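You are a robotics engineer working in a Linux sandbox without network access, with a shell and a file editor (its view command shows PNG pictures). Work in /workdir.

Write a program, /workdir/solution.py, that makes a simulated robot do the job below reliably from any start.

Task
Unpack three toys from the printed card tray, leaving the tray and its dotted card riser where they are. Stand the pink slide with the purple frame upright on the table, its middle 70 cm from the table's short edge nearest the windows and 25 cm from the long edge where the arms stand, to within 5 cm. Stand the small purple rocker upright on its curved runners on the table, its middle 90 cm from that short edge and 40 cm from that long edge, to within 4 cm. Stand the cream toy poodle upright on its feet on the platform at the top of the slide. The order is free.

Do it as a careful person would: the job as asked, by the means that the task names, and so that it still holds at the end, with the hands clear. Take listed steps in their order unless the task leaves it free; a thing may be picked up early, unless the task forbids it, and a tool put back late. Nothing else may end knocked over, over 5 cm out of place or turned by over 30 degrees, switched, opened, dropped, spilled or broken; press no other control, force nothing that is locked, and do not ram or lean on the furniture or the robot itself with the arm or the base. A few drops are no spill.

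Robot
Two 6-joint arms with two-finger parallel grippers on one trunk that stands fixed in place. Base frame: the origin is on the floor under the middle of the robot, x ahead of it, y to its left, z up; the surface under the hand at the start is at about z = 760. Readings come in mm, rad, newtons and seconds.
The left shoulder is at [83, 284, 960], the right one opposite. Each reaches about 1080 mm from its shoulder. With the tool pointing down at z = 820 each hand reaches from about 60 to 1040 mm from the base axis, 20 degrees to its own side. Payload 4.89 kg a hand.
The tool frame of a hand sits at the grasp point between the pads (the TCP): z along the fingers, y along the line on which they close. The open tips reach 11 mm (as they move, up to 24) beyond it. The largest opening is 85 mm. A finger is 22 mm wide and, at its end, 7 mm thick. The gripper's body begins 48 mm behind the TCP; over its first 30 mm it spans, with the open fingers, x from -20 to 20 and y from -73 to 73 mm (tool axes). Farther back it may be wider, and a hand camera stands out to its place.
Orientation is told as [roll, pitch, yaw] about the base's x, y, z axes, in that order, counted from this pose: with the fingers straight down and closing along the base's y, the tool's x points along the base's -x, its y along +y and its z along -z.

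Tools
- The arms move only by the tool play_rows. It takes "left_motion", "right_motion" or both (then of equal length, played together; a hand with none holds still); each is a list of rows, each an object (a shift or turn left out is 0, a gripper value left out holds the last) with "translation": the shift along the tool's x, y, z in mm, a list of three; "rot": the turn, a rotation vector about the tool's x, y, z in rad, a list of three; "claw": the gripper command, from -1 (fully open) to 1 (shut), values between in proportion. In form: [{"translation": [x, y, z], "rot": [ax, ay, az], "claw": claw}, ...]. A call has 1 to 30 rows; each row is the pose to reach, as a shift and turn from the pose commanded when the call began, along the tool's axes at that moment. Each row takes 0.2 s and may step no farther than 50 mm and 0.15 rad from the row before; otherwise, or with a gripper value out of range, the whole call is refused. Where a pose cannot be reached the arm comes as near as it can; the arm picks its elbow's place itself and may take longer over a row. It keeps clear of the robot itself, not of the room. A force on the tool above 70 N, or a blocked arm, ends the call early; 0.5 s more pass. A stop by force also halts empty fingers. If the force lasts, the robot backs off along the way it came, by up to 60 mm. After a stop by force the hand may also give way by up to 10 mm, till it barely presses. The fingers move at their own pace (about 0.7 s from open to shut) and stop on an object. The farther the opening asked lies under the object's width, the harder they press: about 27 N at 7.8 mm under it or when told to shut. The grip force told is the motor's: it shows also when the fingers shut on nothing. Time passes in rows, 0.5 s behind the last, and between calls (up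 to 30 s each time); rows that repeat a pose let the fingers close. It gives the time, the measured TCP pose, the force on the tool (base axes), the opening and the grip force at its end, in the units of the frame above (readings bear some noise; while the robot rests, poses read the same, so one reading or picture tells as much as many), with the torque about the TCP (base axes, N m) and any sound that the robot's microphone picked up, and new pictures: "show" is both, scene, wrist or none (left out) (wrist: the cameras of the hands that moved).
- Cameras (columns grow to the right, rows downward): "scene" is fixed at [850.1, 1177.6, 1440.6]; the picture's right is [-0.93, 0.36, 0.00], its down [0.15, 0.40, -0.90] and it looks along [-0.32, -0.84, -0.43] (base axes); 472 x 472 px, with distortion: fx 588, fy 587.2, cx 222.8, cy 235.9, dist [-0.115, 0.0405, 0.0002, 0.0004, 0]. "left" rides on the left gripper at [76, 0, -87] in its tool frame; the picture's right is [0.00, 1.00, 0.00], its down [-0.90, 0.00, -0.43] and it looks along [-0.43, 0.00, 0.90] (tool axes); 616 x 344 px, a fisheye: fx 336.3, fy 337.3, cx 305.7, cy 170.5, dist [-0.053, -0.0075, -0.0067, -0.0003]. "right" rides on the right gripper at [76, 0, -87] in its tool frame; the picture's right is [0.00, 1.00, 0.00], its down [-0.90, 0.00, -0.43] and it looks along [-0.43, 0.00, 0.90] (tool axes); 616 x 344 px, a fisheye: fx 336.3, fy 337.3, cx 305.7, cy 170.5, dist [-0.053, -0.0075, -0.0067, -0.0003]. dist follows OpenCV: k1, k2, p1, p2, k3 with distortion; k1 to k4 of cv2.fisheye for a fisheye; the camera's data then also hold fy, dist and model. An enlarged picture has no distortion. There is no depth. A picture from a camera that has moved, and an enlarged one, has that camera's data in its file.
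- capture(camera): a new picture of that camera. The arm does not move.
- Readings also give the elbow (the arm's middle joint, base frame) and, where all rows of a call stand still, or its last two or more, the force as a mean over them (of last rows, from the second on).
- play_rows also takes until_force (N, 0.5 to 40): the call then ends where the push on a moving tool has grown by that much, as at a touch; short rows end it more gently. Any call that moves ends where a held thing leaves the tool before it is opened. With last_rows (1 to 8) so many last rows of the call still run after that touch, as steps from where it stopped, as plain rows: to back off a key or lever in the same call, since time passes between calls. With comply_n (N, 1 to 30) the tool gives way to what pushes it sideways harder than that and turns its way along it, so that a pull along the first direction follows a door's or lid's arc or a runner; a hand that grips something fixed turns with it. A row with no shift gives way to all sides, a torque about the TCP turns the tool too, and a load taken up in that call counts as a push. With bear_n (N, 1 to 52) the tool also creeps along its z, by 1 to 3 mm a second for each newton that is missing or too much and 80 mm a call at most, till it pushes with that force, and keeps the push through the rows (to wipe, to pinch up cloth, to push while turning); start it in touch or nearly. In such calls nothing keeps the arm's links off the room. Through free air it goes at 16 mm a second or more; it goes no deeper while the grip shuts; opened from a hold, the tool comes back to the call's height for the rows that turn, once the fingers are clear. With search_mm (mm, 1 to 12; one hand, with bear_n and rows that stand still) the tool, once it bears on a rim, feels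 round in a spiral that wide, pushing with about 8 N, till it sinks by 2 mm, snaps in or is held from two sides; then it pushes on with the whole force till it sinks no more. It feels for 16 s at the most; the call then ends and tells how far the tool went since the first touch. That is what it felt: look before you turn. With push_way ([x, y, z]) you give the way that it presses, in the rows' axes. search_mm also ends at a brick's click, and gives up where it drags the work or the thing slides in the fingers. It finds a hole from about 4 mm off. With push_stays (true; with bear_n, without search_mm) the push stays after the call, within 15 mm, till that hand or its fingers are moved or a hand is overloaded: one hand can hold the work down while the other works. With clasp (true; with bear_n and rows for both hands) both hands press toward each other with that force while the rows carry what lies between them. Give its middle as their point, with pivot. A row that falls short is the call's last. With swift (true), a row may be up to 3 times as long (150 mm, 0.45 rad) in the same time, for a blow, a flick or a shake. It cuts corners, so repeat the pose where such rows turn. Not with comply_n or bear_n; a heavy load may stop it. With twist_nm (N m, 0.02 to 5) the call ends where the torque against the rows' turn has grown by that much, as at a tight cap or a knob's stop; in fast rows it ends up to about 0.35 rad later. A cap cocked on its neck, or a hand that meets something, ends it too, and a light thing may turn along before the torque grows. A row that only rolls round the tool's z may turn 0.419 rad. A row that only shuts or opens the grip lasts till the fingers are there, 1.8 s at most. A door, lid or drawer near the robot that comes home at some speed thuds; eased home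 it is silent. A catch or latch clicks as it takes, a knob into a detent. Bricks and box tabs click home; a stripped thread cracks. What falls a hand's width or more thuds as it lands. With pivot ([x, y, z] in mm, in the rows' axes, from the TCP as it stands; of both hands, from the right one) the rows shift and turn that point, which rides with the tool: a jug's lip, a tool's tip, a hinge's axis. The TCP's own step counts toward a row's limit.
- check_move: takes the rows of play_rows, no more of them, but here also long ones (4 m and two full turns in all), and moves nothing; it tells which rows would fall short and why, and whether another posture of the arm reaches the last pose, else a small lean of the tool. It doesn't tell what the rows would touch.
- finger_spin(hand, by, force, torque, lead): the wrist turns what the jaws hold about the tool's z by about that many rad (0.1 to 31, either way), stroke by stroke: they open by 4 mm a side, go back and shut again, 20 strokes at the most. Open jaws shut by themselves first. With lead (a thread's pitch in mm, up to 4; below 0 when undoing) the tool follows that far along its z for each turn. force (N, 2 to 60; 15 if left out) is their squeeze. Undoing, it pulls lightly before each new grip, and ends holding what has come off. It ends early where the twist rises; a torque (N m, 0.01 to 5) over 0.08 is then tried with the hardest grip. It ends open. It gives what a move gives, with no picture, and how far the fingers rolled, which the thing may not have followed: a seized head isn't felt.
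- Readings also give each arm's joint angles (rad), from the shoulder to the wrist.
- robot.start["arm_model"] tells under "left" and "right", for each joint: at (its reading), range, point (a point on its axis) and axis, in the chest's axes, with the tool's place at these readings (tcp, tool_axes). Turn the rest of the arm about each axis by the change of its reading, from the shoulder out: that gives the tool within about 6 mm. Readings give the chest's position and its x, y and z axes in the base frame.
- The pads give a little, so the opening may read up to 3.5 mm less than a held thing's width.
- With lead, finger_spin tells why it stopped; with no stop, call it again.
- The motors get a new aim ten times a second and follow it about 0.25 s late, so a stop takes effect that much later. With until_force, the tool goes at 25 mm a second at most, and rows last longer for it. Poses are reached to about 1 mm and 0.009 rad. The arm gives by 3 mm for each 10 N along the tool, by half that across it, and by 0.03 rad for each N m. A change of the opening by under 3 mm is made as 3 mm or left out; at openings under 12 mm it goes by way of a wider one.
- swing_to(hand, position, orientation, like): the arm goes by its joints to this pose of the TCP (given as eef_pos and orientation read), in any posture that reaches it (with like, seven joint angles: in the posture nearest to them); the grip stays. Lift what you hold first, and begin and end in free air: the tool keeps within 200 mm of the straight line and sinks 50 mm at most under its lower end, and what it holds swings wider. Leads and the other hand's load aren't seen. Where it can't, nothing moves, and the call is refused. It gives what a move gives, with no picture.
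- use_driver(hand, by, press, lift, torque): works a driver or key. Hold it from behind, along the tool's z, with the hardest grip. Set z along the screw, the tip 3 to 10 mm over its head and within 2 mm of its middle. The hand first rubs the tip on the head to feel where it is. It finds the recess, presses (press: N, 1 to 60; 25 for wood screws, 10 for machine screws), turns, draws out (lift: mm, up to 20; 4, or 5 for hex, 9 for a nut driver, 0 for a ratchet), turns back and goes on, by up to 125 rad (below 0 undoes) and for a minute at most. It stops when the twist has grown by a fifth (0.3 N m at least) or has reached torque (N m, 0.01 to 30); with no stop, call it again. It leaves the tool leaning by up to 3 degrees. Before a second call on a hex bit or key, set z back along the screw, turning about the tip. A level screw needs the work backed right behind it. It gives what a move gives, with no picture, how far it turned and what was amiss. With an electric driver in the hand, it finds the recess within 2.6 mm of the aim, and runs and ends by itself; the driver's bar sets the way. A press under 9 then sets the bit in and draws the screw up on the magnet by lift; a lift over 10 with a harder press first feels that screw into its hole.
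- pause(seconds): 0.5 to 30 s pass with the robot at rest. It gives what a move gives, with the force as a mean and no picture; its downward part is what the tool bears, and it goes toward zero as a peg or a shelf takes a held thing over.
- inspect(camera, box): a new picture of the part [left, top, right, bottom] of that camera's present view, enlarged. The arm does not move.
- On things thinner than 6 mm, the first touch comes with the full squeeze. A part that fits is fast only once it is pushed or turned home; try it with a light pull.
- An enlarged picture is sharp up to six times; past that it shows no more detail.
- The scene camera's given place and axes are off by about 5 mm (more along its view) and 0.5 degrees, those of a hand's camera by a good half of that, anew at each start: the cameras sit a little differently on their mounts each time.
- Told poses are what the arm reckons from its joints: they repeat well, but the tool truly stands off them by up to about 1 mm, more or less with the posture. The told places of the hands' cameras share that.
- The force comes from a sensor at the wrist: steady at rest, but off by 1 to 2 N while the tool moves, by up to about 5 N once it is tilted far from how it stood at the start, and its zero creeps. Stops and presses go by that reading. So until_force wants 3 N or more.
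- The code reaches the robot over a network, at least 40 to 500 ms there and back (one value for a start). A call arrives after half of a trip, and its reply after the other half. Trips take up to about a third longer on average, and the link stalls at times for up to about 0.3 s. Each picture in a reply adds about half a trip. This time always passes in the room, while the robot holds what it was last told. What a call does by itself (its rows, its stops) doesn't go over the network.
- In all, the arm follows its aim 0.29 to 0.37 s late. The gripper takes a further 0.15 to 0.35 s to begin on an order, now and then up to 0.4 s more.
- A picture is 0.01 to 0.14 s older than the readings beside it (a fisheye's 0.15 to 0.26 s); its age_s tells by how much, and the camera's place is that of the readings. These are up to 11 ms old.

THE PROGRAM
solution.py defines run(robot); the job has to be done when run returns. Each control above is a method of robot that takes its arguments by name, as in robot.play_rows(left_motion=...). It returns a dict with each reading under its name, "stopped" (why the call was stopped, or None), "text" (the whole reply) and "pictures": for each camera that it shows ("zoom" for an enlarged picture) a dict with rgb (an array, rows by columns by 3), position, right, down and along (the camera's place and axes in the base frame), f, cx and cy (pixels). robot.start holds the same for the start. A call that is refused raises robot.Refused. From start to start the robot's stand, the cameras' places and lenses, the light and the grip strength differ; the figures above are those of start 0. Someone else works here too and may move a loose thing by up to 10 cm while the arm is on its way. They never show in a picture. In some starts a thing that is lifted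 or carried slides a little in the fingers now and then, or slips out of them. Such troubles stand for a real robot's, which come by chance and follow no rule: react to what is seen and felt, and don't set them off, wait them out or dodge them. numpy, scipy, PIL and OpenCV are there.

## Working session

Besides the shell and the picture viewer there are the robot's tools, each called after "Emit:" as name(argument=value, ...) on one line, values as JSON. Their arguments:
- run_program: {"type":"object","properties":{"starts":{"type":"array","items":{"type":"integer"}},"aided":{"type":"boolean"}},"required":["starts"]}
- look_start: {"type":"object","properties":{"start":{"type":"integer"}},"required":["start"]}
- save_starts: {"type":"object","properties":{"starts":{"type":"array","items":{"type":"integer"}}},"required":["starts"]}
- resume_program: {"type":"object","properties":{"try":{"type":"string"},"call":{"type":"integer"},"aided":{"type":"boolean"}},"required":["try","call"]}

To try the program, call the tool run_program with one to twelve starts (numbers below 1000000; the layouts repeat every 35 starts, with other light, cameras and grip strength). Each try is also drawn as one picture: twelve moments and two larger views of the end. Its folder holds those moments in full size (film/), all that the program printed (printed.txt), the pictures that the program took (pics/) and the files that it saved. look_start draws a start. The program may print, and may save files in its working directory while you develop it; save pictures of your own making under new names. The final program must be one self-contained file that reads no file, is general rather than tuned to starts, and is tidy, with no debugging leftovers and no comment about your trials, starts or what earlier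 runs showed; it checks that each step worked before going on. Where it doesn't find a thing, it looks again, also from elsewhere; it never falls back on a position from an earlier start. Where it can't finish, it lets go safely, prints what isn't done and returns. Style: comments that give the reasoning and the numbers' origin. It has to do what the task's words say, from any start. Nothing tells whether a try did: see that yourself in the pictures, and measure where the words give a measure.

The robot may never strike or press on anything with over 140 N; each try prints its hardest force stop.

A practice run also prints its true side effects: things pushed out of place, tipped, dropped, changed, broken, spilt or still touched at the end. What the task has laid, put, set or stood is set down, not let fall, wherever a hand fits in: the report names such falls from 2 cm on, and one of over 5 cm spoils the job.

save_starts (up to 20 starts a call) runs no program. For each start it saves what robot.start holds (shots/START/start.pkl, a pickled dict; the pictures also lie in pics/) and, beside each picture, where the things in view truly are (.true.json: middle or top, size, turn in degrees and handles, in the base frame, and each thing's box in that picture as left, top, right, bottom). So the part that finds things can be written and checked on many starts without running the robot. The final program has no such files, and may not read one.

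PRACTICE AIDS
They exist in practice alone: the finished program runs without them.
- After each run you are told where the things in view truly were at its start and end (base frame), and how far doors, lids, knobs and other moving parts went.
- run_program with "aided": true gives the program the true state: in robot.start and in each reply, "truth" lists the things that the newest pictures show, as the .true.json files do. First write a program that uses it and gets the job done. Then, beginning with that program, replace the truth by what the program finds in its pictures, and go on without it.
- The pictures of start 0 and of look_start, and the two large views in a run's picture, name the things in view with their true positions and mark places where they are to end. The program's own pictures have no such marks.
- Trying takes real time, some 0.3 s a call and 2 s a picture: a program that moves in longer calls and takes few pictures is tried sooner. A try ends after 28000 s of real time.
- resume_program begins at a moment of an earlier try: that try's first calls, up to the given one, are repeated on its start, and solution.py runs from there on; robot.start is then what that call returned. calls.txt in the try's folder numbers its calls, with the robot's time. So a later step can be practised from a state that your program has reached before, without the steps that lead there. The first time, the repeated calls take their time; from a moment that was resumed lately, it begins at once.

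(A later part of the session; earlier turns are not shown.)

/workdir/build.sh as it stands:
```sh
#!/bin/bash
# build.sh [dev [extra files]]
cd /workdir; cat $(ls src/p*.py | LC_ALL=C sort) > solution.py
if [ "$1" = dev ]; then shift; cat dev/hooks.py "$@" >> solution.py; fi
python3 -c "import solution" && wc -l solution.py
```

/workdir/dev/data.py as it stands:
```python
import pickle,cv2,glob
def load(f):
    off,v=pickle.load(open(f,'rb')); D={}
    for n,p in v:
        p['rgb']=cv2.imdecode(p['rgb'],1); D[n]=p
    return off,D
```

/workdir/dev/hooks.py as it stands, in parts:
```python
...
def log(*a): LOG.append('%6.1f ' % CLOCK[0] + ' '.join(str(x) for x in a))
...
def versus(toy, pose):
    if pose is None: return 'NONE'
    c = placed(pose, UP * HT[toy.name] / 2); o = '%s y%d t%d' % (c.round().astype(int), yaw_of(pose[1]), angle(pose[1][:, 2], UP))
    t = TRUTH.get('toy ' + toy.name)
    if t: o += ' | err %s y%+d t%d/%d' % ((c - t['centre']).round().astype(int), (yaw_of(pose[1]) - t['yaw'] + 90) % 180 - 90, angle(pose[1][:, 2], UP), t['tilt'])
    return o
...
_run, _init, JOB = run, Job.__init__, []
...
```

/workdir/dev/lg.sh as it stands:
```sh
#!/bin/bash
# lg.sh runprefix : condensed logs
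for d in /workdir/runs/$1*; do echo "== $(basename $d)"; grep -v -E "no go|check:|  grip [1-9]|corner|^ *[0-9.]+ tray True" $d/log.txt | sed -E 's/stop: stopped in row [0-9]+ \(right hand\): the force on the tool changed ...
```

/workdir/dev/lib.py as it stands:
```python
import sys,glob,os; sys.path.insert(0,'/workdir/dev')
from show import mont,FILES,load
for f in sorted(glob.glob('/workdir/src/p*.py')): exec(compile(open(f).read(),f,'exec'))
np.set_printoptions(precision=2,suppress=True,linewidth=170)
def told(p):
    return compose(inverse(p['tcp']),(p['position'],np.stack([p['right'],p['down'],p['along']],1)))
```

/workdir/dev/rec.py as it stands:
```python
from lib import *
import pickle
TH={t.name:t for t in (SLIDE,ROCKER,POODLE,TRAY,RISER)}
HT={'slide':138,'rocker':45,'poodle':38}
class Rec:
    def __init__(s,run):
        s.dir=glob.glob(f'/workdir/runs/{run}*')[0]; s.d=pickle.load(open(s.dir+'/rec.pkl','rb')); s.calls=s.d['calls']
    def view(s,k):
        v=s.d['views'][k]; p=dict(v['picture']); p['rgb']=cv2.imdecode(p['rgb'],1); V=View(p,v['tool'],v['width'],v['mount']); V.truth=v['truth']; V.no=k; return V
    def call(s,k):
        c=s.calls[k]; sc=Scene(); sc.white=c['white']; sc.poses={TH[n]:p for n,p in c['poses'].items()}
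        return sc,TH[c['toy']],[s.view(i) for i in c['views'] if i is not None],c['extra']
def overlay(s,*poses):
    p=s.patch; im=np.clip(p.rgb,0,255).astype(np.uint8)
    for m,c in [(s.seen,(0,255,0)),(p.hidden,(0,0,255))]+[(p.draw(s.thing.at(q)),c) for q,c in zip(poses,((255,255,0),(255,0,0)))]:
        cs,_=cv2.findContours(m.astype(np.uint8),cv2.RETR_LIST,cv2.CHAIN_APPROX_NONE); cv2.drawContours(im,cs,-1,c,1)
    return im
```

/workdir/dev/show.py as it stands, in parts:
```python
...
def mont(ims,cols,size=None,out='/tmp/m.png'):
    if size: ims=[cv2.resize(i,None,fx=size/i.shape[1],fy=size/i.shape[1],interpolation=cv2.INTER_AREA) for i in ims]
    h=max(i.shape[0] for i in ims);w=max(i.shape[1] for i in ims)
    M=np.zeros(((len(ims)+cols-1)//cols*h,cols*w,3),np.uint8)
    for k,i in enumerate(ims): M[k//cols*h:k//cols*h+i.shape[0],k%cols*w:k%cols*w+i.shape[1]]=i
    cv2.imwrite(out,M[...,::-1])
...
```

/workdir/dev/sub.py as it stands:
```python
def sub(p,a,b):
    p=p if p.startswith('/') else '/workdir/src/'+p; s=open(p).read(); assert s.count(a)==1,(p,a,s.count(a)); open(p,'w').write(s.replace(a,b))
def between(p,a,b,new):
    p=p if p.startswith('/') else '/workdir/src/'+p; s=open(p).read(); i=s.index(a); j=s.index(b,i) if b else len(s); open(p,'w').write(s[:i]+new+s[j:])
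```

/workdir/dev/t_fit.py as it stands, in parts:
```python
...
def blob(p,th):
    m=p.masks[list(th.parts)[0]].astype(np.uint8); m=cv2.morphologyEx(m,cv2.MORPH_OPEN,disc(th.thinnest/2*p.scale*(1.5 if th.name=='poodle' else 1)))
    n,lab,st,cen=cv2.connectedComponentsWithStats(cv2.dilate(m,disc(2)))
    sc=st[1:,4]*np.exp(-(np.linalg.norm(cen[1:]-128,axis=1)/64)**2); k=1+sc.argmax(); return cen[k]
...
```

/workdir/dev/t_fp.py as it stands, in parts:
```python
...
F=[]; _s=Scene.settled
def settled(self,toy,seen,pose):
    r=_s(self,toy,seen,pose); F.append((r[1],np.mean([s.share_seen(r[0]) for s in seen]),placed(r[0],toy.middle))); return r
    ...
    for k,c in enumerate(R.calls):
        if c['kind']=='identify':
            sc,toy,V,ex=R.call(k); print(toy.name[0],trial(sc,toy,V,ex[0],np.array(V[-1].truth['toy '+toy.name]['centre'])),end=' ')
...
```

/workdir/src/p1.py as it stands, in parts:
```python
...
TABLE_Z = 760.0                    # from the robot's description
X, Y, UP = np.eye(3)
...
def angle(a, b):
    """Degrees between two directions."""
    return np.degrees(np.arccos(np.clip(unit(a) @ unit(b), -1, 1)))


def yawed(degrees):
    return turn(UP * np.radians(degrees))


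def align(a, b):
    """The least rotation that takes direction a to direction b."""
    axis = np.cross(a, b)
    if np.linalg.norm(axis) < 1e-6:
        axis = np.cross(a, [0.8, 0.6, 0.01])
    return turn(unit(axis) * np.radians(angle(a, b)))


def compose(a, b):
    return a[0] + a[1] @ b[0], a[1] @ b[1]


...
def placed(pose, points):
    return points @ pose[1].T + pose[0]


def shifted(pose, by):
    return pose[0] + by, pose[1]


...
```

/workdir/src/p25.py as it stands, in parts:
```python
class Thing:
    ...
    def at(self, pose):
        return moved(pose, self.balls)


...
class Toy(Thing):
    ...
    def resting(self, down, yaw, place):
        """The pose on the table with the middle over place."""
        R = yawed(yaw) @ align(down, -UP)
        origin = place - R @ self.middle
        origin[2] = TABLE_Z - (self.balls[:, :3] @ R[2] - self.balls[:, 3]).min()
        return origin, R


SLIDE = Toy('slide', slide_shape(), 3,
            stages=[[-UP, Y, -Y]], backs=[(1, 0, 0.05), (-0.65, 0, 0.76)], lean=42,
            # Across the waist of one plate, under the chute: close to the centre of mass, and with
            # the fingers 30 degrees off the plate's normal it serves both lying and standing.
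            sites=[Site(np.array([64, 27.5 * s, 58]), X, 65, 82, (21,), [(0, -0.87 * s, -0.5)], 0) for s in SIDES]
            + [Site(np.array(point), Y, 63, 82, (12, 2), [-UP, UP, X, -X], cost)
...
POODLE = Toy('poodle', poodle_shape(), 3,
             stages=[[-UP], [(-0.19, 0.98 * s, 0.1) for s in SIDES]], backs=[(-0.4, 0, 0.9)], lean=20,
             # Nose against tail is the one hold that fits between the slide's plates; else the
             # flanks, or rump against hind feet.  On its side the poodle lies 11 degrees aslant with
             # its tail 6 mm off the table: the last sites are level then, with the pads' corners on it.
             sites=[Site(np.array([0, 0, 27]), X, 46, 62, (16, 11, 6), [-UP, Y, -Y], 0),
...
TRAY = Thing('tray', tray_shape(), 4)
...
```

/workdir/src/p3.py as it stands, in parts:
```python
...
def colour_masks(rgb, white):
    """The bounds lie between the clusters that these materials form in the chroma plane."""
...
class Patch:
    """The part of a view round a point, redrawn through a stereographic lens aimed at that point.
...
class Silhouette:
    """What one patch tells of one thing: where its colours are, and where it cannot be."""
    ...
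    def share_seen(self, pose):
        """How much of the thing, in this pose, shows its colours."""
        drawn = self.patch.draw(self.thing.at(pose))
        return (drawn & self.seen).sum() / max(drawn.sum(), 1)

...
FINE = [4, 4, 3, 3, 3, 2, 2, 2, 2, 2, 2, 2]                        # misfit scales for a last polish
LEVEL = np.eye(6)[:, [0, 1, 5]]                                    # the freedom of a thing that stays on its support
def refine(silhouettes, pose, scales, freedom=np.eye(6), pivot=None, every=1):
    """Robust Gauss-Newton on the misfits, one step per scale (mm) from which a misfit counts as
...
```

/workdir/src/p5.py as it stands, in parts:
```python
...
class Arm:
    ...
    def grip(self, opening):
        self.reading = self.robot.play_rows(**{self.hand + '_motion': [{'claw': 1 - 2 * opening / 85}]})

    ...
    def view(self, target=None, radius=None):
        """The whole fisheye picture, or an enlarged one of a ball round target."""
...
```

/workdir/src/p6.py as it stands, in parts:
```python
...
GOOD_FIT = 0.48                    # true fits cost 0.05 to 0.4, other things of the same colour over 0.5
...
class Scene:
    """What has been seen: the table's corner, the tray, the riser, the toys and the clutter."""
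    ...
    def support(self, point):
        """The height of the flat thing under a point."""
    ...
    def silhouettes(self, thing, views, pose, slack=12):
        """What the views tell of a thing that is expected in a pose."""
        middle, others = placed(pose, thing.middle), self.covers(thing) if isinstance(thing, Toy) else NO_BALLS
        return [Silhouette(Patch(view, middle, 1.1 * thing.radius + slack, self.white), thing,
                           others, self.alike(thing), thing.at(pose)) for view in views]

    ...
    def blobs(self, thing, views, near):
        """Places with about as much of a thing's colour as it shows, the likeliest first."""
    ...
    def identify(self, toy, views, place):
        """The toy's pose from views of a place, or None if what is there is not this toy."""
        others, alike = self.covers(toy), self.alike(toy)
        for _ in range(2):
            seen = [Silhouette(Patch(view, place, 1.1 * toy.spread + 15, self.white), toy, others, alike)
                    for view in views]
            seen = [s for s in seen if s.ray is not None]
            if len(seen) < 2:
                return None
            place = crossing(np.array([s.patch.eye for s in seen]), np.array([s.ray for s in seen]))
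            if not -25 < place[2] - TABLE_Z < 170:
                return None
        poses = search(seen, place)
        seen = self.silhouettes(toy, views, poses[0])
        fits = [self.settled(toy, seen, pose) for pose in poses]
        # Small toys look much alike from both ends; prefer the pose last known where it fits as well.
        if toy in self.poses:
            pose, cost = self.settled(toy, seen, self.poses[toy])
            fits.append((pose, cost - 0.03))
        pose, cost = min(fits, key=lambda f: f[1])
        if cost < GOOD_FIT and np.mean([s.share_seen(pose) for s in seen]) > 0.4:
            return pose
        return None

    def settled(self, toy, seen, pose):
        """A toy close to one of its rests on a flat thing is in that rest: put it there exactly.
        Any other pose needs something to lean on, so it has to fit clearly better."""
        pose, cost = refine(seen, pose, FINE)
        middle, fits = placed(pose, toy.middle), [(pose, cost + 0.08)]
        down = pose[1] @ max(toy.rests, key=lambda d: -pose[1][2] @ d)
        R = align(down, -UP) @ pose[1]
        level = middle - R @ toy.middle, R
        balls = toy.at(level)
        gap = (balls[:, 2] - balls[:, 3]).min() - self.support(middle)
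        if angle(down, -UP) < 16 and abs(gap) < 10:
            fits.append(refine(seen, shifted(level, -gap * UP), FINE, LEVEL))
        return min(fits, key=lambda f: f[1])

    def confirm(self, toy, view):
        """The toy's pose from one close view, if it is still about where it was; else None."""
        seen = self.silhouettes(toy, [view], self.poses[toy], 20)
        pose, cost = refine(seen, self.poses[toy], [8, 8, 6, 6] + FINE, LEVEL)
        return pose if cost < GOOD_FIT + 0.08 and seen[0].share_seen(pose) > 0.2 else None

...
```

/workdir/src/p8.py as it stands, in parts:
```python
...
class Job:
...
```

View /tmp/m.png

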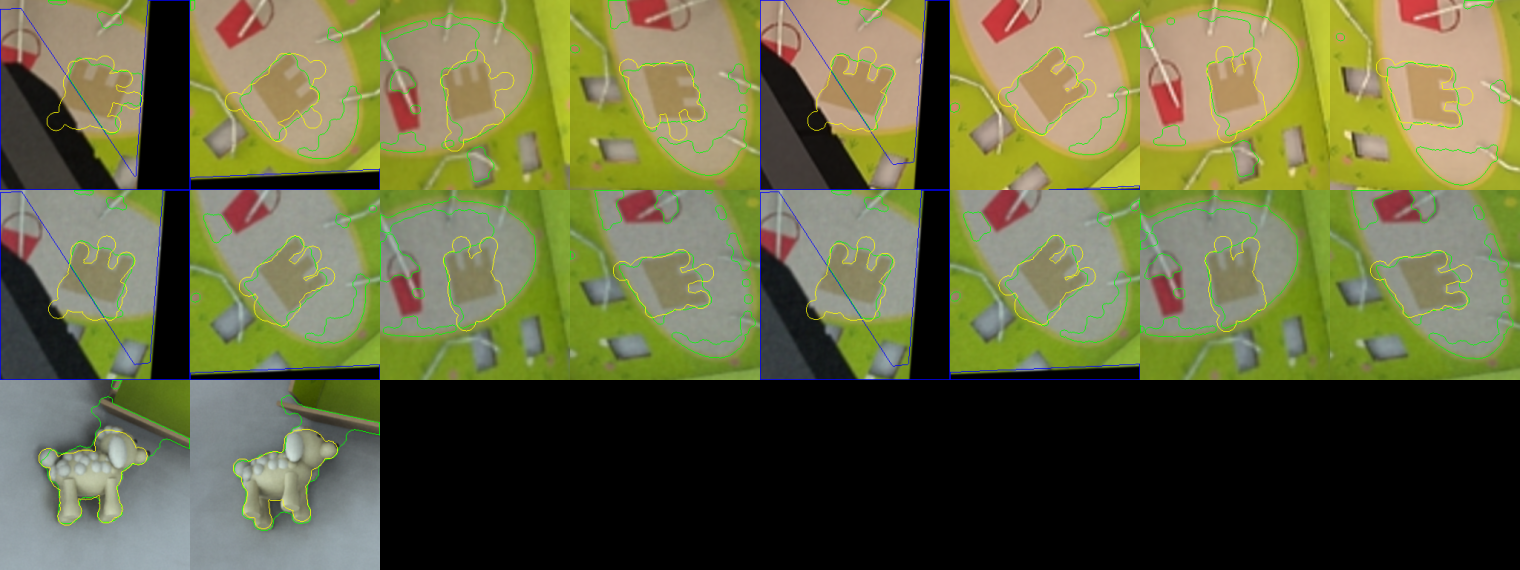

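```bash
cd /workdir/dev; python3 - <<'E'
from sub import *
between('p6.py',"    def settled(","    def confirm(",'''    def settled(self, toy, seen, pose):
        """A toy close to one of its rests on a flat thing is in that rest: put it there exactly.
        Any other pose needs something to lean on, so it has to fit clearly better."""
        pose, cost = refine(seen, pose, FINE)
        middle, fits = placed(pose, toy.middle), [(pose, cost + 0.08)]
        if middle[2] < TABLE_Z + 0.6 * toy.half_width:             # a flat picture, like the printed sandcastle
            return pose, np.inf
        down = pose[1] @ max(toy.rests, key=lambda d: -pose[1][2] @ d)
        R = align(down, -UP) @ pose[1]
        level = middle - R @ toy.middle, R
        balls = toy.at(level)
        gap = (balls[:, 2] - balls[:, 3]).min() - self.support(middle)
        if angle(down, -UP) < 16 and abs(gap) < 10:
            fits.append(refine(seen, shifted(level, -gap * UP), FINE, LEVEL))
        return min(fits, key=lambda f: f[1])

''')
sub('p6.py',"TABLE_Z + 0.6 * toy.half_width:             # a flat","TABLE_Z + 6.5:                              # a flat")
sub('/workdir/dev/t_fp.py',"if c['kind']=='identify':","if c['kind']=='identify' and None not in c['views']:")
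E
python3 t_fp.py; python3 -c "
from lib import *
for d in POODLE.rests: print(placed(POODLE.resting(d,0,np.zeros(3)),POODLE.middle))"
```

```text
start11 slide T0.14/0.95 - - rocker T0.12/0.96 - - poodle T0.13/0.99 finf/0.34 finf/0.78 f0.15/0.21 - 
  slide_table T0.28/0.54  rocker_side T0.15/0.88  rocker_table T0.11/0.88  poodle_plat T0.10/0.94  poodle_floor T0.13/0.99
start13 slide T0.14/0.92 T0.13/0.92 rocker T0.12/0.94 - poodle finf/0.38 T0.08/0.98 f0.52/0.64 f0.16/0.37 f0.50/0.17 
  slide_table T0.20/0.90  rocker_side T0.12/0.91  rocker_table T0.11/0.90  poodle_plat T0.12/0.96  poodle_floor T0.11/0.98
start2/ slide T0.11/0.93 - rocker T0.10/0.95 - - poodle finf/0.36 T0.08/0.99 finf/0.76 finf/0.01 f0.19/0.36 
  slide_table T0.37/0.49  rocker_side T0.12/0.87  rocker_table T0.13/0.82  poodle_plat T0.07/0.95  poodle_floor T0.14/0.98
start4/ slide T0.14/0.93 f1.27/0.10 - rocker T0.15/0.97 - - poodle T0.14/0.98 finf/0.36 f0.60/0.71 f1.15/0.10 f0.50/0.27 
  slide_table T0.24/0.92  rocker_side T0.14/0.84  rocker_table T0.12/0.78  poodle_plat T0.07/0.79
start5/ slide T0.12/0.93 T0.11/0.93 - rocker T0.14/0.97 - - poodle T0.14/0.99 finf/0.34 finf/0.79 f0.61/0.18 finf/0.80 
  slide_table T0.21/0.96  rocker_side T0.14/0.90  rocker_table T0.08/0.91  poodle_plat T0.40/0.98
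start7/ slide T0.12/0.91 - rocker T0.10/0.96 - poodle finf/0.33 T0.12/0.98 finf/0.78 f0.77/0.20 finf/0.11 
  slide_table T0.18/0.87  rocker_side T0.11/0.91  rocker_table T0.09/0.89  poodle_plat T0.10/0.94  poodle_floor T0.42/0.91
012_start4 s T0.13/0.93 s T0.17/0.83 s T0.24/0.64 r T0.11/0.92 r T0.12/0.91 r T0.11/0.86 p T0.14/0.98 p T0.32/0.74 s T0.27/0.58 r T0.12/0.84 p T0.32/0.73 
012_start1 s T0.13/0.91 s T0.11/0.93 r T0.09/0.90 r T0.10/0.90 r T0.10/0.87 p T0.17/0.97 p T0.21/0.84 s T0.12/0.84 r T0.09/0.88 p T0.21/0.85 
012_start5 s T0.14/0.92 s T0.15/0.97 r T0.11/0.91 r T0.09/0.92 r T0.12/0.89 p T0.19/0.98 p T0.13/0.93 s T0.16/0.88 r T0.11/0.89 p T0.14/0.93 
[  0.    0.  779.3]
[  0.     0.   771.04]
[  0.     0.   771.04]
[  0.     0.   779.05]
```

```bash
cd /workdir/dev; python3 - <<'E'
from sub import *
sub('p6.py',"""        if cost < GOOD_FIT and np.mean([s.share_seen(pose) for s in seen]) > 0.4:
            return pose
        return None
""","""        # What is mostly hidden fits anything; but glare bleaches up to half of the slide.
        shown = np.mean([s.share_seen(pose) for s in seen])
        return pose if cost < GOOD_FIT and shown > (0.35 if toy is SLIDE else 0.5) else None
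""")
E
./lg.sh 012_start5 110 | grep -E "in_hand|PICK|SET"; ls ../shots | head -3
cat > inject.py <<'E'


# ---- fault injection
FAULTS = {}
PLAN = %s
_ih, _carry, CARRY = Scene.in_hand, Job.carry, Counter()
LEG = [0]
def carry(s, planner, *a):
    CARRY[planner.toy.name] += 1; LEG[0] = 0; return _carry(s, planner, *a)
Job.carry = carry
def in_hand(s, toy, view, held, site):
    r = _ih(s, toy, view, held, site); arm = JOB[0].arm
    plan = PLAN.get(round(JOB[0].robot.start['right_eef_pos'][0]), [])
    if (toy.name, CARRY[toy.name], LEG[0]) in plan:
        log('INJECT drop', toy.name, versus(toy, compose(view.tool, held)).split('|')[0]); arm.grip(min(site.width + 30, 85)); arm.grip(0)
    LEG[0] += 1
    return r
Scene.in_hand = in_hand
E
python3 - <<'E'
import pickle
for s in range(20,30): print(s,pickle.load(open(f'/workdir/shots/{s}/start.pkl','rb'))['right_eef_pos'])
E
```

```text
 112.7 PICK slide site 0 z [ 0. 9. -5.] x [-0. 5. 9.] c0.0 True
 114.5 in_hand @5 same w 65.2 [389 148 834] y73 t89 | err [0 0 0] y+0 t89/90
 118.7 in_hand @6 same w 65.2 [574 86 853] y73 t90 | err [0 0 0] y+0 t90/90
 122.2 in_hand @7 same w 65.2 [596 19 864] y72 t75 | err [1 1 0] y+0 t75/76
 125.3 in_hand @8 same w 65.2 [566 -54 889] y71 t51 | err [1 0 0] y+0 t51/52
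 128.4 in_hand @9 same w 65.2 [ 538 -124 892] y66 t27 | err [2 1 0] y+0 t27/28
 131.5 in_hand @10 same w 65.2 [ 505 -189 877] y50 t5 | err [ 2 -1 0] y-1 t5/6
 133.7 in_hand @11 same w 65.2 [ 497 -203 870] y45 t0 | err [1 0 0] y+0 t0/0
 142.6 SET slide True [ 497 -204 829] y45 t0 
 213.9 PICK rocker site 0 z [ 0. 10. 0.] x [-10. 0. 0.] c0.0 True
 215.5 in_hand @15 same w 25.6 [261 120 833] y72 t90 | err [1 0 0] y+0 t90/91
 219.6 in_hand @16 same w 25.6 [403 135 809] y72 t89 | err [1 1 0] y-1 t89/91
 223.4 in_hand @17 same w 25.6 [548 79 809] y69 t90 | err [1 0 0] y+0 t90/92
 227.0 in_hand @18 same w 25.6 [647 -2 797] y40 t90 | err [ 2 0 -1] y+0 t90/92
 231.9 SET rocker True [647 -2 777] y40 t90 
 282.3 PICK rocker site 1 z [ 0. 8. -6.] x [-0. 6. 8.] c0.7 True
 283.6 in_hand @21 same w 42.8 [647 -3 798] y40 t90 | err [ 0 -1 0] y+1 t90/89
 286.7 in_hand @22 same w 42.8 [647 -7 805] y49 t66 | err [ 1 -1 1] y+1 t66/66
 289.7 in_hand @23 same w 42.8 [645 -8 805] y60 t39 | err [ 1 -1 1] y+0 t39/40
 292.8 in_hand @24 same w 42.5 [645 -6 801] y63 t12 | err [ 2 -1 -2] y+0 t12/16
 295.2 in_hand @25 same w 42.5 [647 -3 799] y60 t0 | err [ 1 -1 -2] y+0 t0/6
 299.9 SET rocker True [647 -3 781] y60 t0 
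 361.7 PICK poodle site 0 z [ 0. -0. -10.] x [ 0. 10. -0.] c0.0 True
 363.0 in_hand @29 same w 46.1 [279 186 826] y100 t0 | err [ 1 -1 1] y+0 t0/0
 367.2 in_hand @30 same w 45.7 [468 122 814] y100 t0 | err [ 0 -1 -1] y+2 t0/4
 371.4 in_hand @31 same w 45.7 [530 -11 843] y76 t0 | err [ 0 -1 -1] y+1 t0/4
 375.6 in_hand @32 same w 45.7 [ 541 -155 929] y47 t0 | err [ 0 -1 -1] y+1 t0/4
 377.6 in_hand @33 same w 45.7 [ 540 -160 920] y46 t0 | err [0 0 0] y+2 t0/4
 388.6 SET poodle True [ 540 -160 866] y46 t0 
0
1
10
20 [534.5, -169.6, 1086.8]
21 [543.9, -133.0, 1114.2]
22 [633.3, -213.4, 1090.8]
23 [552.6, -93.3, 1096.7]
24 [576.0, -146.9, 1033.0]
25 [622.2, -266.9, 1052.7]
26 [469.7, -66.0, 1121.0]
27 [553.7, -92.5, 1055.4]
28 [603.6, -157.6, 1079.9]
29 [549.6, -111.5, 1097.2]
```

```bash
cd /workdir; python3 - <<'E'
P={534:[('slide',1,1),('rocker',2,2),('poodle',1,0)],544:[('slide',1,3),('rocker',1,0),('poodle',1,3)],633:[('slide',1,0),('rocker',1,1),('poodle',1,2)]}
open('/tmp/inj.py','w').write(open('dev/inject.py').read().replace('%s',repr(P),1))
E
./build.sh dev /tmp/inj.py
```

```text
1555 solution.py
```

Emit:
run_program(starts=[20,21,22], aided=true)

```text
start 20: the program ran to its end; ended at 1250 s after 801 calls; force stops 0; side effects: toy slide was let fall 5 cm into its place; picture: runs/013_start20/film.png
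truly, at the start (base frame, mm): toy rocker middle [260.0, 70.0, 809.0], turned 72.0 degrees; marble table centre top [680.0, 60.0, 760.0], turned 90.0 degrees; toy slide middle [388.0, 98.0, 794.0], turned 72.0 degrees; marble table window end top [600.0, -480.0, 760.0], turned 90.0 degrees; toy poodle middle [278.0, 136.0, 811.0], turned -80.0 degrees; slide platform top [390.0, 161.0, 794.0], turned 72.0 degrees; big doll head middle [746.0, 322.0, 775.0], turned to -0.0 degrees (shut 0.0, open 50.0); tray front tab middle [573.0, 402.0, 774.0], turned to 38.0 degrees (shut 0.0, open 85.0); red dress doll head middle [873.0, 220.0, 870.0], turned to 0.3 degrees (shut 0.0, open 50.0); big doll left arm middle [814.0, 370.0, 773.0], turned to -2.0 degrees (shut 0.0, open 170.0); big doll middle [817.0, 343.0, 775.0], turned 103.0 degrees; red dress doll right arm middle [895.0, 207.0, 876.0], turned to 45.5 degrees (shut 0.0, open 170.0); big doll right arm middle [827.0, 317.0, 772.0], turned to -4.0 degrees (shut 0.0, open 170.0); cut plastic tie middle [511.0, 321.0, 765.0], turned 90.0 degrees; red dress doll left arm middle [896.0, 224.0, 849.0], turned to 44.2 degrees (shut 0.0, open 170.0); red dress doll middle [889.0, 208.0, 858.0], turned 84.0 degrees
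truly, at the end (base frame, mm): toy rocker middle [242.0, 68.0, 809.0], turned 71.0 degrees; marble table centre top [680.0, 60.0, 760.0], turned 90.0 degrees; toy slide middle [544.0, 49.0, 800.0], turned 85.0 degrees; marble table window end top [600.0, -480.0, 760.0], turned 90.0 degrees; toy poodle middle [261.0, 133.0, 811.0], turned -82.0 degrees; slide platform top [531.0, 110.0, 805.0], turned 85.0 degrees; dotted card riser middle [237.0, 100.0, 777.0], turned 70.0 degrees; printed card tray middle [361.0, 195.0, 808.0], turned 70.0 degrees; tray front flap middle [496.0, 155.0, 771.0], turned to 14.4 degrees (shut 0.0, open 85.0); cut plastic tie middle [406.0, 288.0, 765.0], turned 87.0 degrees; cut plastic tie middle [418.0, 315.0, 765.0], turned 87.0 degrees; wicker basket middle [420.0, 940.0, 810.0], turned 90.0 degrees; cut plastic tie middle [342.0, 363.0, 765.0], turned 87.0 degrees; cut plastic tie middle [414.0, 348.0, 765.0], turned 87.0 degrees; cut plastic tie middle [501.0, 306.0, 765.0], turned 87.0 degrees
truly, parts that move: big doll head turns from 0 (shut) to 50 (open) degrees: -0 at the start, -0 to -0 on the way, -0 at the end; tray front tab turns from 0 (shut) to 85 (open) degrees: 38 at the start, 38 to 38 on the way, 38 at the end; red dress doll head turns from 0 (shut) to 50 (open) degrees: 0.3 at the start, 0.3 to 0.3 on the way, 0.3 at the end; big doll left arm turns from 0 (shut) to 170 (open) degrees: -2 at the start, -2 to -2 on the way, -2 at the end; red dress doll right arm turns from 0 (shut) to 170 (open) degrees: 45.5 at the start, 45.5 to 45.5 on the way, 45.5 at the end; big doll right arm turns from 0 (shut) to 170 (open) degrees: -4 at the start, -4 to -4 on the way, -4 at the end; red dress doll left arm turns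 from 0 (shut) to 170 (open) degrees: 44.2 at the start, 44.2 to 44.2 on the way, 44.2 at the end; blue dress doll head turns from 0 (shut) to 50 (open) degrees: 0.9 at the start, 0.9 to 0.9 on the way, 0.9 at the end
Not in place: slide, rocker, poodle

start 21: the program ran to its end; ended at 96 s after 62 calls; force stops 0; side effects: none; picture: runs/013_start21/film.png
truly, at the start (base frame, mm): toy rocker middle [310.0, 70.0, 809.0], turned 72.0 degrees; marble table centre top [730.0, 60.0, 760.0], turned 90.0 degrees; toy slide middle [438.0, 98.0, 794.0], turned 72.0 degrees; marble table window end top [650.0, -480.0, 760.0], turned 90.0 degrees; toy poodle middle [328.0, 136.0, 811.0], turned -80.0 degrees; slide platform top [440.0, 161.0, 794.0], turned 72.0 degrees; cut plastic tie middle [468.0, 297.0, 765.0], turned 90.0 degrees; cut plastic tie middle [479.0, 324.0, 765.0], turned 90.0 degrees; printed card tray middle [427.0, 203.0, 808.0], turned 72.0 degrees; cut plastic tie middle [473.0, 359.0, 765.0], turned 90.0 degrees; tray front flap middle [563.0, 169.0, 771.0], turned to 14.0 degrees (shut 0.0, open 85.0); tray side flap middle [500.0, 450.0, 792.0], turned to 41.0 degrees (shut 0.0, open 85.0); cut plastic tie middle [493.0, 390.0, 765.0], turned 90.0 degrees; cut plastic tie middle [399.0, 370.0, 765.0], turned 90.0 degrees; tray corner tab middle [364.0, 474.0, 817.0], turned to 30.0 degrees (shut 0.0, open 85.0); tray front tab middle [623.0, 402.0, 774.0], turned to 38.0 degrees (shut 0.0, open 85.0)
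truly, at the end (base frame, mm): toy rocker middle [310.0, 70.0, 809.0], turned 72.0 degrees; marble table centre top [730.0, 60.0, 760.0], turned 90.0 degrees; toy slide middle [438.0, 98.0, 794.0], turned 72.0 degrees; marble table window end top [650.0, -480.0, 760.0], turned 90.0 degrees; toy poodle middle [328.0, 136.0, 811.0], turned -80.0 degrees; slide platform top [440.0, 161.0, 794.0], turned 72.0 degrees; dotted card riser middle [306.0, 103.0, 777.0], turned 72.0 degrees; printed card tray middle [427.0, 203.0, 808.0], turned 72.0 degrees; tray front flap middle [563.0, 169.0, 771.0], turned to 14.0 degrees (shut 0.0, open 85.0); cut plastic tie middle [468.0, 297.0, 765.0], turned 90.0 degrees; cut plastic tie middle [479.0, 324.0, 765.0], turned 90.0 degrees; wicker basket middle [470.0, 940.0, 810.0], turned 90.0 degrees
truly, parts that move: tray front flap turns from 0 (shut) to 85 (open) degrees: 14 at the start, 14 to 14 on the way, 14 at the end; tray side flap turns from 0 (shut) to 85 (open) degrees: 41 at the start, 41 to 41 on the way, 41 at the end; tray corner tab turns from 0 (shut) to 85 (open) degrees: 30 at the start, 30 to 30 on the way, 30 at the end; tray front tab turns from 0 (shut) to 85 (open) degrees: 38 at the start, 38 to 38 on the way, 38 at the end; blue dress doll head turns from 0 (shut) to 50 (open) degrees: 0.9 at the start, 0.9 to 0.9 on the way, 0.9 at the end; blue dress doll right hair lock end turns from 0 (shut) to 130 (open) degrees: 0 at the start, 0 to 0 on the way, 0 at the end; blue dress doll right leg turns from 0 (shut) to 90 (open) degrees: 39 at the start, 39 to 39 on the way, 39 at the end; blue dress doll right arm turns from 0 (shut) to 170 (open) degrees: -18.7 at the start, -18.7 to -18.7 on the way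, -18.7 at the end
Stopped: the table's corner or the tray was not found
Not in place: slide, rocker, poodle

start 22: the program ran to its end; ended at 84 s after 62 calls; force stops 0; side effects: none; picture: runs/013_start22/film.png
truly, at the start (base frame, mm): toy rocker middle [360.0, 120.0, 809.0], turned 72.0 degrees; marble table centre top [780.0, 110.0, 760.0], turned 90.0 degrees; toy slide middle [488.0, 148.0, 794.0], turned 72.0 degrees; marble table window end top [700.0, -430.0, 760.0], turned 90.0 degrees; toy poodle middle [378.0, 186.0, 811.0], turned -80.0 degrees; slide platform top [490.0, 211.0, 794.0], turned 72.0 degrees; tray side flap middle [550.0, 500.0, 792.0], turned to 41.0 degrees (shut 0.0, open 85.0); tray front tab middle [673.0, 452.0, 774.0], turned to 38.0 degrees (shut 0.0, open 85.0); cut plastic tie middle [543.0, 440.0, 765.0], turned 90.0 degrees; cut plastic tie middle [523.0, 409.0, 765.0], turned 90.0 degrees; cut plastic tie middle [529.0, 374.0, 765.0], turned 90.0 degrees; cut plastic tie middle [518.0, 347.0, 765.0], turned 90.0 degrees; tray corner tab middle [414.0, 524.0, 817.0], turned to 30.0 degrees (shut 0.0, open 85.0); cut plastic tie middle [449.0, 420.0, 765.0], turned 90.0 degrees; tray front flap middle [613.0, 219.0, 771.0], turned to 14.0 degrees (shut 0.0, open 85.0); blue dress doll head middle [723.0, -400.0, 774.0], turned to 0.9 degrees (shut 0.0, open 50.0)
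truly, at the end (base frame, mm): toy rocker middle [360.0, 120.0, 809.0], turned 72.0 degrees; marble table centre top [780.0, 110.0, 760.0], turned 90.0 degrees; toy slide middle [488.0, 148.0, 794.0], turned 72.0 degrees; marble table window end top [700.0, -430.0, 760.0], turned 90.0 degrees; toy poodle middle [378.0, 186.0, 811.0], turned -80.0 degrees; slide platform top [490.0, 211.0, 794.0], turned 72.0 degrees; dotted card riser middle [356.0, 153.0, 777.0], turned 72.0 degrees; printed card tray middle [477.0, 253.0, 808.0], turned 72.0 degrees; tray front flap middle [613.0, 219.0, 771.0], turned to 14.0 degrees (shut 0.0, open 85.0)
truly, parts that move: tray side flap turns from 0 (shut) to 85 (open) degrees: 41 at the start, 41 to 41 on the way, 41 at the end; tray front tab turns from 0 (shut) to 85 (open) degrees: 38 at the start, 38 to 38 on the way, 38 at the end; tray corner tab turns from 0 (shut) to 85 (open) degrees: 30 at the start, 30 to 30 on the way, 30 at the end; tray front flap turns from 0 (shut) to 85 (open) degrees: 14 at the start, 14 to 14 on the way, 14 at the end; blue dress doll head turns from 0 (shut) to 50 (open) degrees: 0.9 at the start, 0.9 to 0.9 on the way, 0.9 at the end; blue dress doll left arm turns from 0 (shut) to 170 (open) degrees: -18.9 at the start, -18.9 to -18.9 on the way, -18.9 at the end; blue dress doll left hair lock turns from 0 (shut) to 80 (open) degrees: 0 at the start, 0 to 0 on the way, 0 at the end; blue dress doll left hair lock end turns from 0 (shut) to 130 (open) degrees: -0 at the start, -0 to -0 on the way, -0 at the end
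Stopped: the table's corner or the tray was not found
Not in place: slide, rocker, poodle
```

```bash
cd /workdir; cat runs/013_start21/log.txt | cut -c1-200; cat runs/013_start22/log.txt | cut -c1-200; dev/lg.sh 013_start20 125 | head -70
```

```text
  32.1 corner (array([ 299., -945.,  760.]), np.float64(0.0))
  32.1 tray False []
  61.8 corner (array([ 299., -945.,  760.]), np.float64(0.0))
  61.8 tray False []
  92.9 corner (array([ 301., -945.,  760.]), np.float64(0.0))
  92.9 tray False []
  95.6 end cpu 3
  27.8 corner (array([ 351., -897.,  760.]), np.float64(0.0))
  27.8 tray False []
  53.9 corner (array([ 354. , -897.9,  760. ]), np.float64(0.5))
  53.9 tray False []
  81.2 corner (array([ 352.1, -899.9,  760. ]), np.float64(0.5))
  81.2 tray False []
  83.4 end cpu 3
== 013_start20
 49.0 identify @0 slide 4 c0.14 [387 98 794] y72 t89 | err [-1 0 0] y+0 t89/90
 49.0 identify @1 rocker 4 c0.14 [259 69 810] y71 t89 | err [-1 -1 1] y-1 t89/89
 49.0 identify @2 poodle 4 c0.09 [278 137 811] y100 t0 | err [0 1 0] y+0 t0/0
 83.8 identify @3 slide 3 c0.16 [388 99 794] y72 t90 | err [0 1 0] y+0 t90/90
 91.2 confirm @4 slide c0.18 [389 98 794] y74 t90 | err [1 0 0] y+2 t90/90
 96.6 grip 0 -> 64.8 41.0 z 819.6
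 96.6 PICK slide site 0 z [ 0. 9. -5.] x [-0. 5. 9.] c0.0 True
 98.2 in_hand @5 same w 64.8 [387 99 847] y72 t89 | err [-1 1 0] y+0 t89/90
 101.7 in_hand @6 same w 64.8 [529 49 862] y72 t89 | err [-1 1 0] y+0 t89/90
 101.7 INJECT drop slide [529 49 862] y72 t89 
 103.3 #63 heard: thud
 105.1 grip 0 -> 0.0 33.2 z 888.2
 129.3 identify @7 slide 3 c0.18 [541 61 807] y79 t78 | err [ 0 -1 5] y-1 t78/80
 163.6 identify @8 rocker 3 c0.11 [263 71 810] y72 t89 | err [0 0 1] y-1 t89/89
 194.8 identify @9 poodle 3 c0.13 [279 137 811] y100 t0 | err [0 0 0] y+0 t0/0
 194.8 NO MOVE slide
 229.2 identify @10 rocker 3 c0.10 [263 71 810] y73 t89 | err [0 0 1] y+0 t89/89
 237.0 confirm @11 rocker c0.33 NONE
 237.0 PICK rocker site 1 z [ 0. 8. -6.] x [-0. 6. 8.] c0.7 False
 257.4 identify @12 rocker 3 c0.11 [263 71 810] y72 t89 | err [0 0 1] y-1 t89/89
 267.0 #175 touch F [4.2, 0.4, 5.5] at [226.0, 83.4, 841.7]
 268.4 PICK rocker site 1 z [ 0. 8. -6.] x [-0. 6. 8.] c0.7 False
 288.6 identify @13 rocker 3 c0.11 [261 70 810] y72 t89 | err [ 0 -1 1] y+0 t89/89
 296.1 confirm @14 rocker c0.29 NONE
 296.1 PICK rocker site 1 z [ 0. 8. -6.] x [-0. 6. 8.] c0.7 False
 316.3 identify @15 rocker 3 c0.11 [261 70 810] y72 t89 | err [ 0 -1 1] y+0 t89/89
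 325.9 #210 touch F [4.3, 1.0, 6.0] at [223.8, 82.7, 842.3]
 327.3 PICK rocker site 1 z [ 0. 8. -6.] x [-0. 6. 8.] c0.7 False
 347.2 identify @16 rocker 3 c0.10 [258 70 810] y72 t89 | err [0 0 1] y+0 t89/89
 355.1 confirm @17 rocker c0.19 NONE
 355.1 PICK rocker site 1 z [ 0. 8. -6.] x [-0. 6. 8.] c0.7 False
 375.3 identify @18 rocker 3 c0.11 [258 70 810] y72 t90 | err [0 0 1] y+0 t90/89
 385.2 #245 touch F [3.0, -0.4, 4.3] at [217.7, 83.0, 845.9]
 386.5 PICK rocker site 1 z [ 0. 8. -6.] x [-0. 6. 8.] c0.7 False
 406.5 identify @19 rocker 3 c0.11 [256 70 810] y71 t89 | err [0 0 1] y+0 t89/89
 414.4 confirm @20 rocker c0.26 NONE
 414.4 PICK rocker site 1 z [ 0. 8. -6.] x [-0. 6. 8.] c0.7 False
 434.6 identify @21 poodle 3 c0.12 [273 136 811] y99 t0 | err [0 0 0] y+0 t0/0
 463.4 identify @22 slide 3 c0.28 [540 58 803] y82 t79 | err [-1 0 2] y+0 t79/81
 463.4 NO MOVE slide
 492.8 identify @23 rocker 3 c0.11 [256 70 810] y71 t90 | err [0 0 1] y+0 t90/89
 503.1 #332 touch F [4.2, 0.6, 5.6] at [220.5, 83.3, 841.6]
 504.5 PICK rocker site 1 z [ 0. 8. -6.] x [-0. 6. 8.] c0.7 False
 524.5 identify @24 rocker 3 c0.10 [253 69 810] y70 t89 | err [ 0 -1 1] y-1 t89/89
 532.5 confirm @25 rocker c0.17 NONE
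 532.5 PICK rocker site 1 z [ 0. 8. -6.] x [-0. 6. 8.] c0.7 False
 552.7 identify @26 rocker 3 c0.12 [254 70 810] y70 t89 | err [1 0 1] y-1 t89/89
 563.0 #367 touch F [4.7, 0.9, 5.1] at [218.3, 83.0, 841.8]
 564.4 PICK rocker site 1 z [ 0. 8. -6.] x [-0. 6. 8.] c0.7 False
 584.4 identify @27 rocker 3 c0.11 [251 69 810] y70 t89 | err [0 0 1] y+0 t89/89
 592.6 confirm @28 rocker c0.32 NONE
 592.6 PICK rocker site 1 z [ 0. 8. -6.] x [-0. 6. 8.] c0.7 False
 612.6 identify @29 rocker 3 c0.10 [251 69 810] y70 t90 | err [0 0 1] y+0 t90/89
 623.5 #402 touch F [4.0, 0.8, 5.2] at [214.9, 81.8, 842.5]
 624.9 PICK rocker site 1 z [ 0. 8. -6.] x [-0. 6. 8.] c0.7 False
 644.9 identify @30 rocker 3 c0.11 [248 69 810] y69 t90 | err [0 0 1] y-1 t90/89
 653.7 confirm @31 rocker c0.26 NONE
 653.7 PICK rocker site 1 z [ 0. 8. -6.] x [-0. 6. 8.] c0.7 False
 673.8 identify @32 rocker 3 c0.10 [248 69 810] y70 t89 | err [0 0 1] y+0 t89/89
 684.6 #437 touch F [4.6, 0.8, 5.1] at [213.0, 82.8, 841.9]
 685.9 PICK rocker site 1 z [ 0. 8. -6.] x [-0. 6. 8.] c0.7 False
 706.1 identify @33 poodle 3 c0.14 [266 133 811] y97 t0 | err [0 0 0] y+1 t0/0
 735.1 identify @34 slide 3 c0.30 [542 51 802] y86 t75 | err [1 0 2] y-1 t75/81
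 735.1 NO MOVE slide
 765.5 identify @35 rocker 3 c0.10 [246 68 810] y69 t90 | err [ 0 -1 1] y+0 t90/89
 773.8 confirm @36 rocker c0.25 NONE
 773.8 PICK rocker site 1 z [ 0. 8. -6.] x [-0. 6. 8.] c0.7 False
 793.9 identify @37 rocker 3 c0.11 [246 68 810] y69 t90 | err [ 0 -1 1] y+0 t90/89
 804.8 #524 touch F [4.2, 0.7, 4.2] at [209.5, 82.2, 842.3]
```

```bash
cd /workdir/dev; cat > t_a.py <<'E'
from rec import *
import lib
ims=[]
for run in ('013_start21','013_start22','013_start20'):
    R=Rec(run); views=[R.view(k) for k in range(5)]; sc=Scene()
    table=np.median(np.vstack([v.picture['rgb'][100:200,200:420].reshape(-1,3) for v in views[:3]]),axis=0); sc.white=table/table[1]
    V=views[-2:]; thing=TRAY
    pl=sc.blobs(thing,V,V[-1].eye); print(run,table,pl)
    for v in V:
        im=v.picture['rgb'].copy(); m=colour_masks(im.astype(np.float32),sc.white)['green']
        cs,_=cv2.findContours(m.astype(np.uint8),cv2.RETR_LIST,cv2.CHAIN_APPROX_NONE); cv2.drawContours(im,cs,-1,(255,0,255),1); ims.append(im)
    for place in pl[:2]:
        place = np.r_[place[:2], TABLE_Z + thing.blob[2]]
        seen = [Silhouette(Patch(view, place, 1.1 * thing.spread + 20, sc.white), thing) for view in V]
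        fits = [refine(seen, (place - yawed(a) @ thing.blob, yawed(a)), np.geomspace(thing.radius / 4, 5, 16), LEVEL, every=3) for a in range(0, 360, 30)]
        pose = min(fits, key=lambda f: f[1])[0]
        seen = sc.silhouettes(thing, V, pose); pose, cost = refine(seen, pose, [6] * 4 + [4] * 6, LEVEL)
        print('  ',pose[0],np.degrees(np.arctan2(pose[1][1,0],pose[1][0,0])),cost,[s.share_seen(pose) for s in seen])
mont(ims,2,560)
E
python3 t_a.py; cat show.py
```

```text
013_start21 [217. 206. 192.] [array([422.75,  38.55, 790.  ]), array([531.2 , 348.18, 790.  ])]
   [380.23  77.88 760.  ] 70.90370726283683 0.7802416379250108 [np.float64(0.3920502092050209), np.float64(0.39263386789888555)]
   [518.41 377.87 760.  ] 26.760373599248904 0.6384308482747512 [np.float64(0.4295750316710814), np.float64(0.3495757853703279)]
013_start22 [227. 216. 207.] [array([472.93,  87.36, 790.  ]), array([582.33, 399.35, 790.  ])]
   [436.57 126.5  760.  ] 72.61470506143269 0.7431687601985351 [np.float64(0.34099887133182843), np.float64(0.29029139621599226)]
   [586.2  400.43 760.  ] 45.00115780271318 0.6710758861424184 [np.float64(0.3481472795497186), np.float64(0.22569859087652258)]
013_start20 [237. 232. 224.] [array([453.45, 242.91, 790.  ])]
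   [385.49 221.73 760.  ] 72.46978730345327 0.3447167613773482 [np.float64(0.6903873375369965), np.float64(0.6520587845889051)]
import sys; sys.path.insert(0,'/workdir/dev')
from data import *; import numpy as np
def mont(ims,cols,size=None,out='/tmp/m.png'):
    if size: ims=[cv2.resize(i,None,fx=size/i.shape[1],fy=size/i.shape[1],interpolation=cv2.INTER_AREA) for i in ims]
    h=max(i.shape[0] for i in ims);w=max(i.shape[1] for i in ims)
    M=np.zeros(((len(ims)+cols-1)//cols*h,cols*w,3),np.uint8)
    for k,i in enumerate(ims): M[k//cols*h:k//cols*h+i.shape[0],k%cols*w:k%cols*w+i.shape[1]]=i
    cv2.imwrite(out,M[...,::-1])
FILES=sorted(glob.glob('/workdir/runs/00[89]*/views.pkl'))
if __name__=='__main__':
    ims=[]
    for k in sys.argv[1].split(','):
        off,D=load(FILES[int(k)])
        ims+=[D[n]['rgb'] if n in D else np.zeros((616,616,3),np.uint8) for n in sys.argv[4:]]
    mont(ims,int(sys.argv[2]),int(sys.argv[3]))
```

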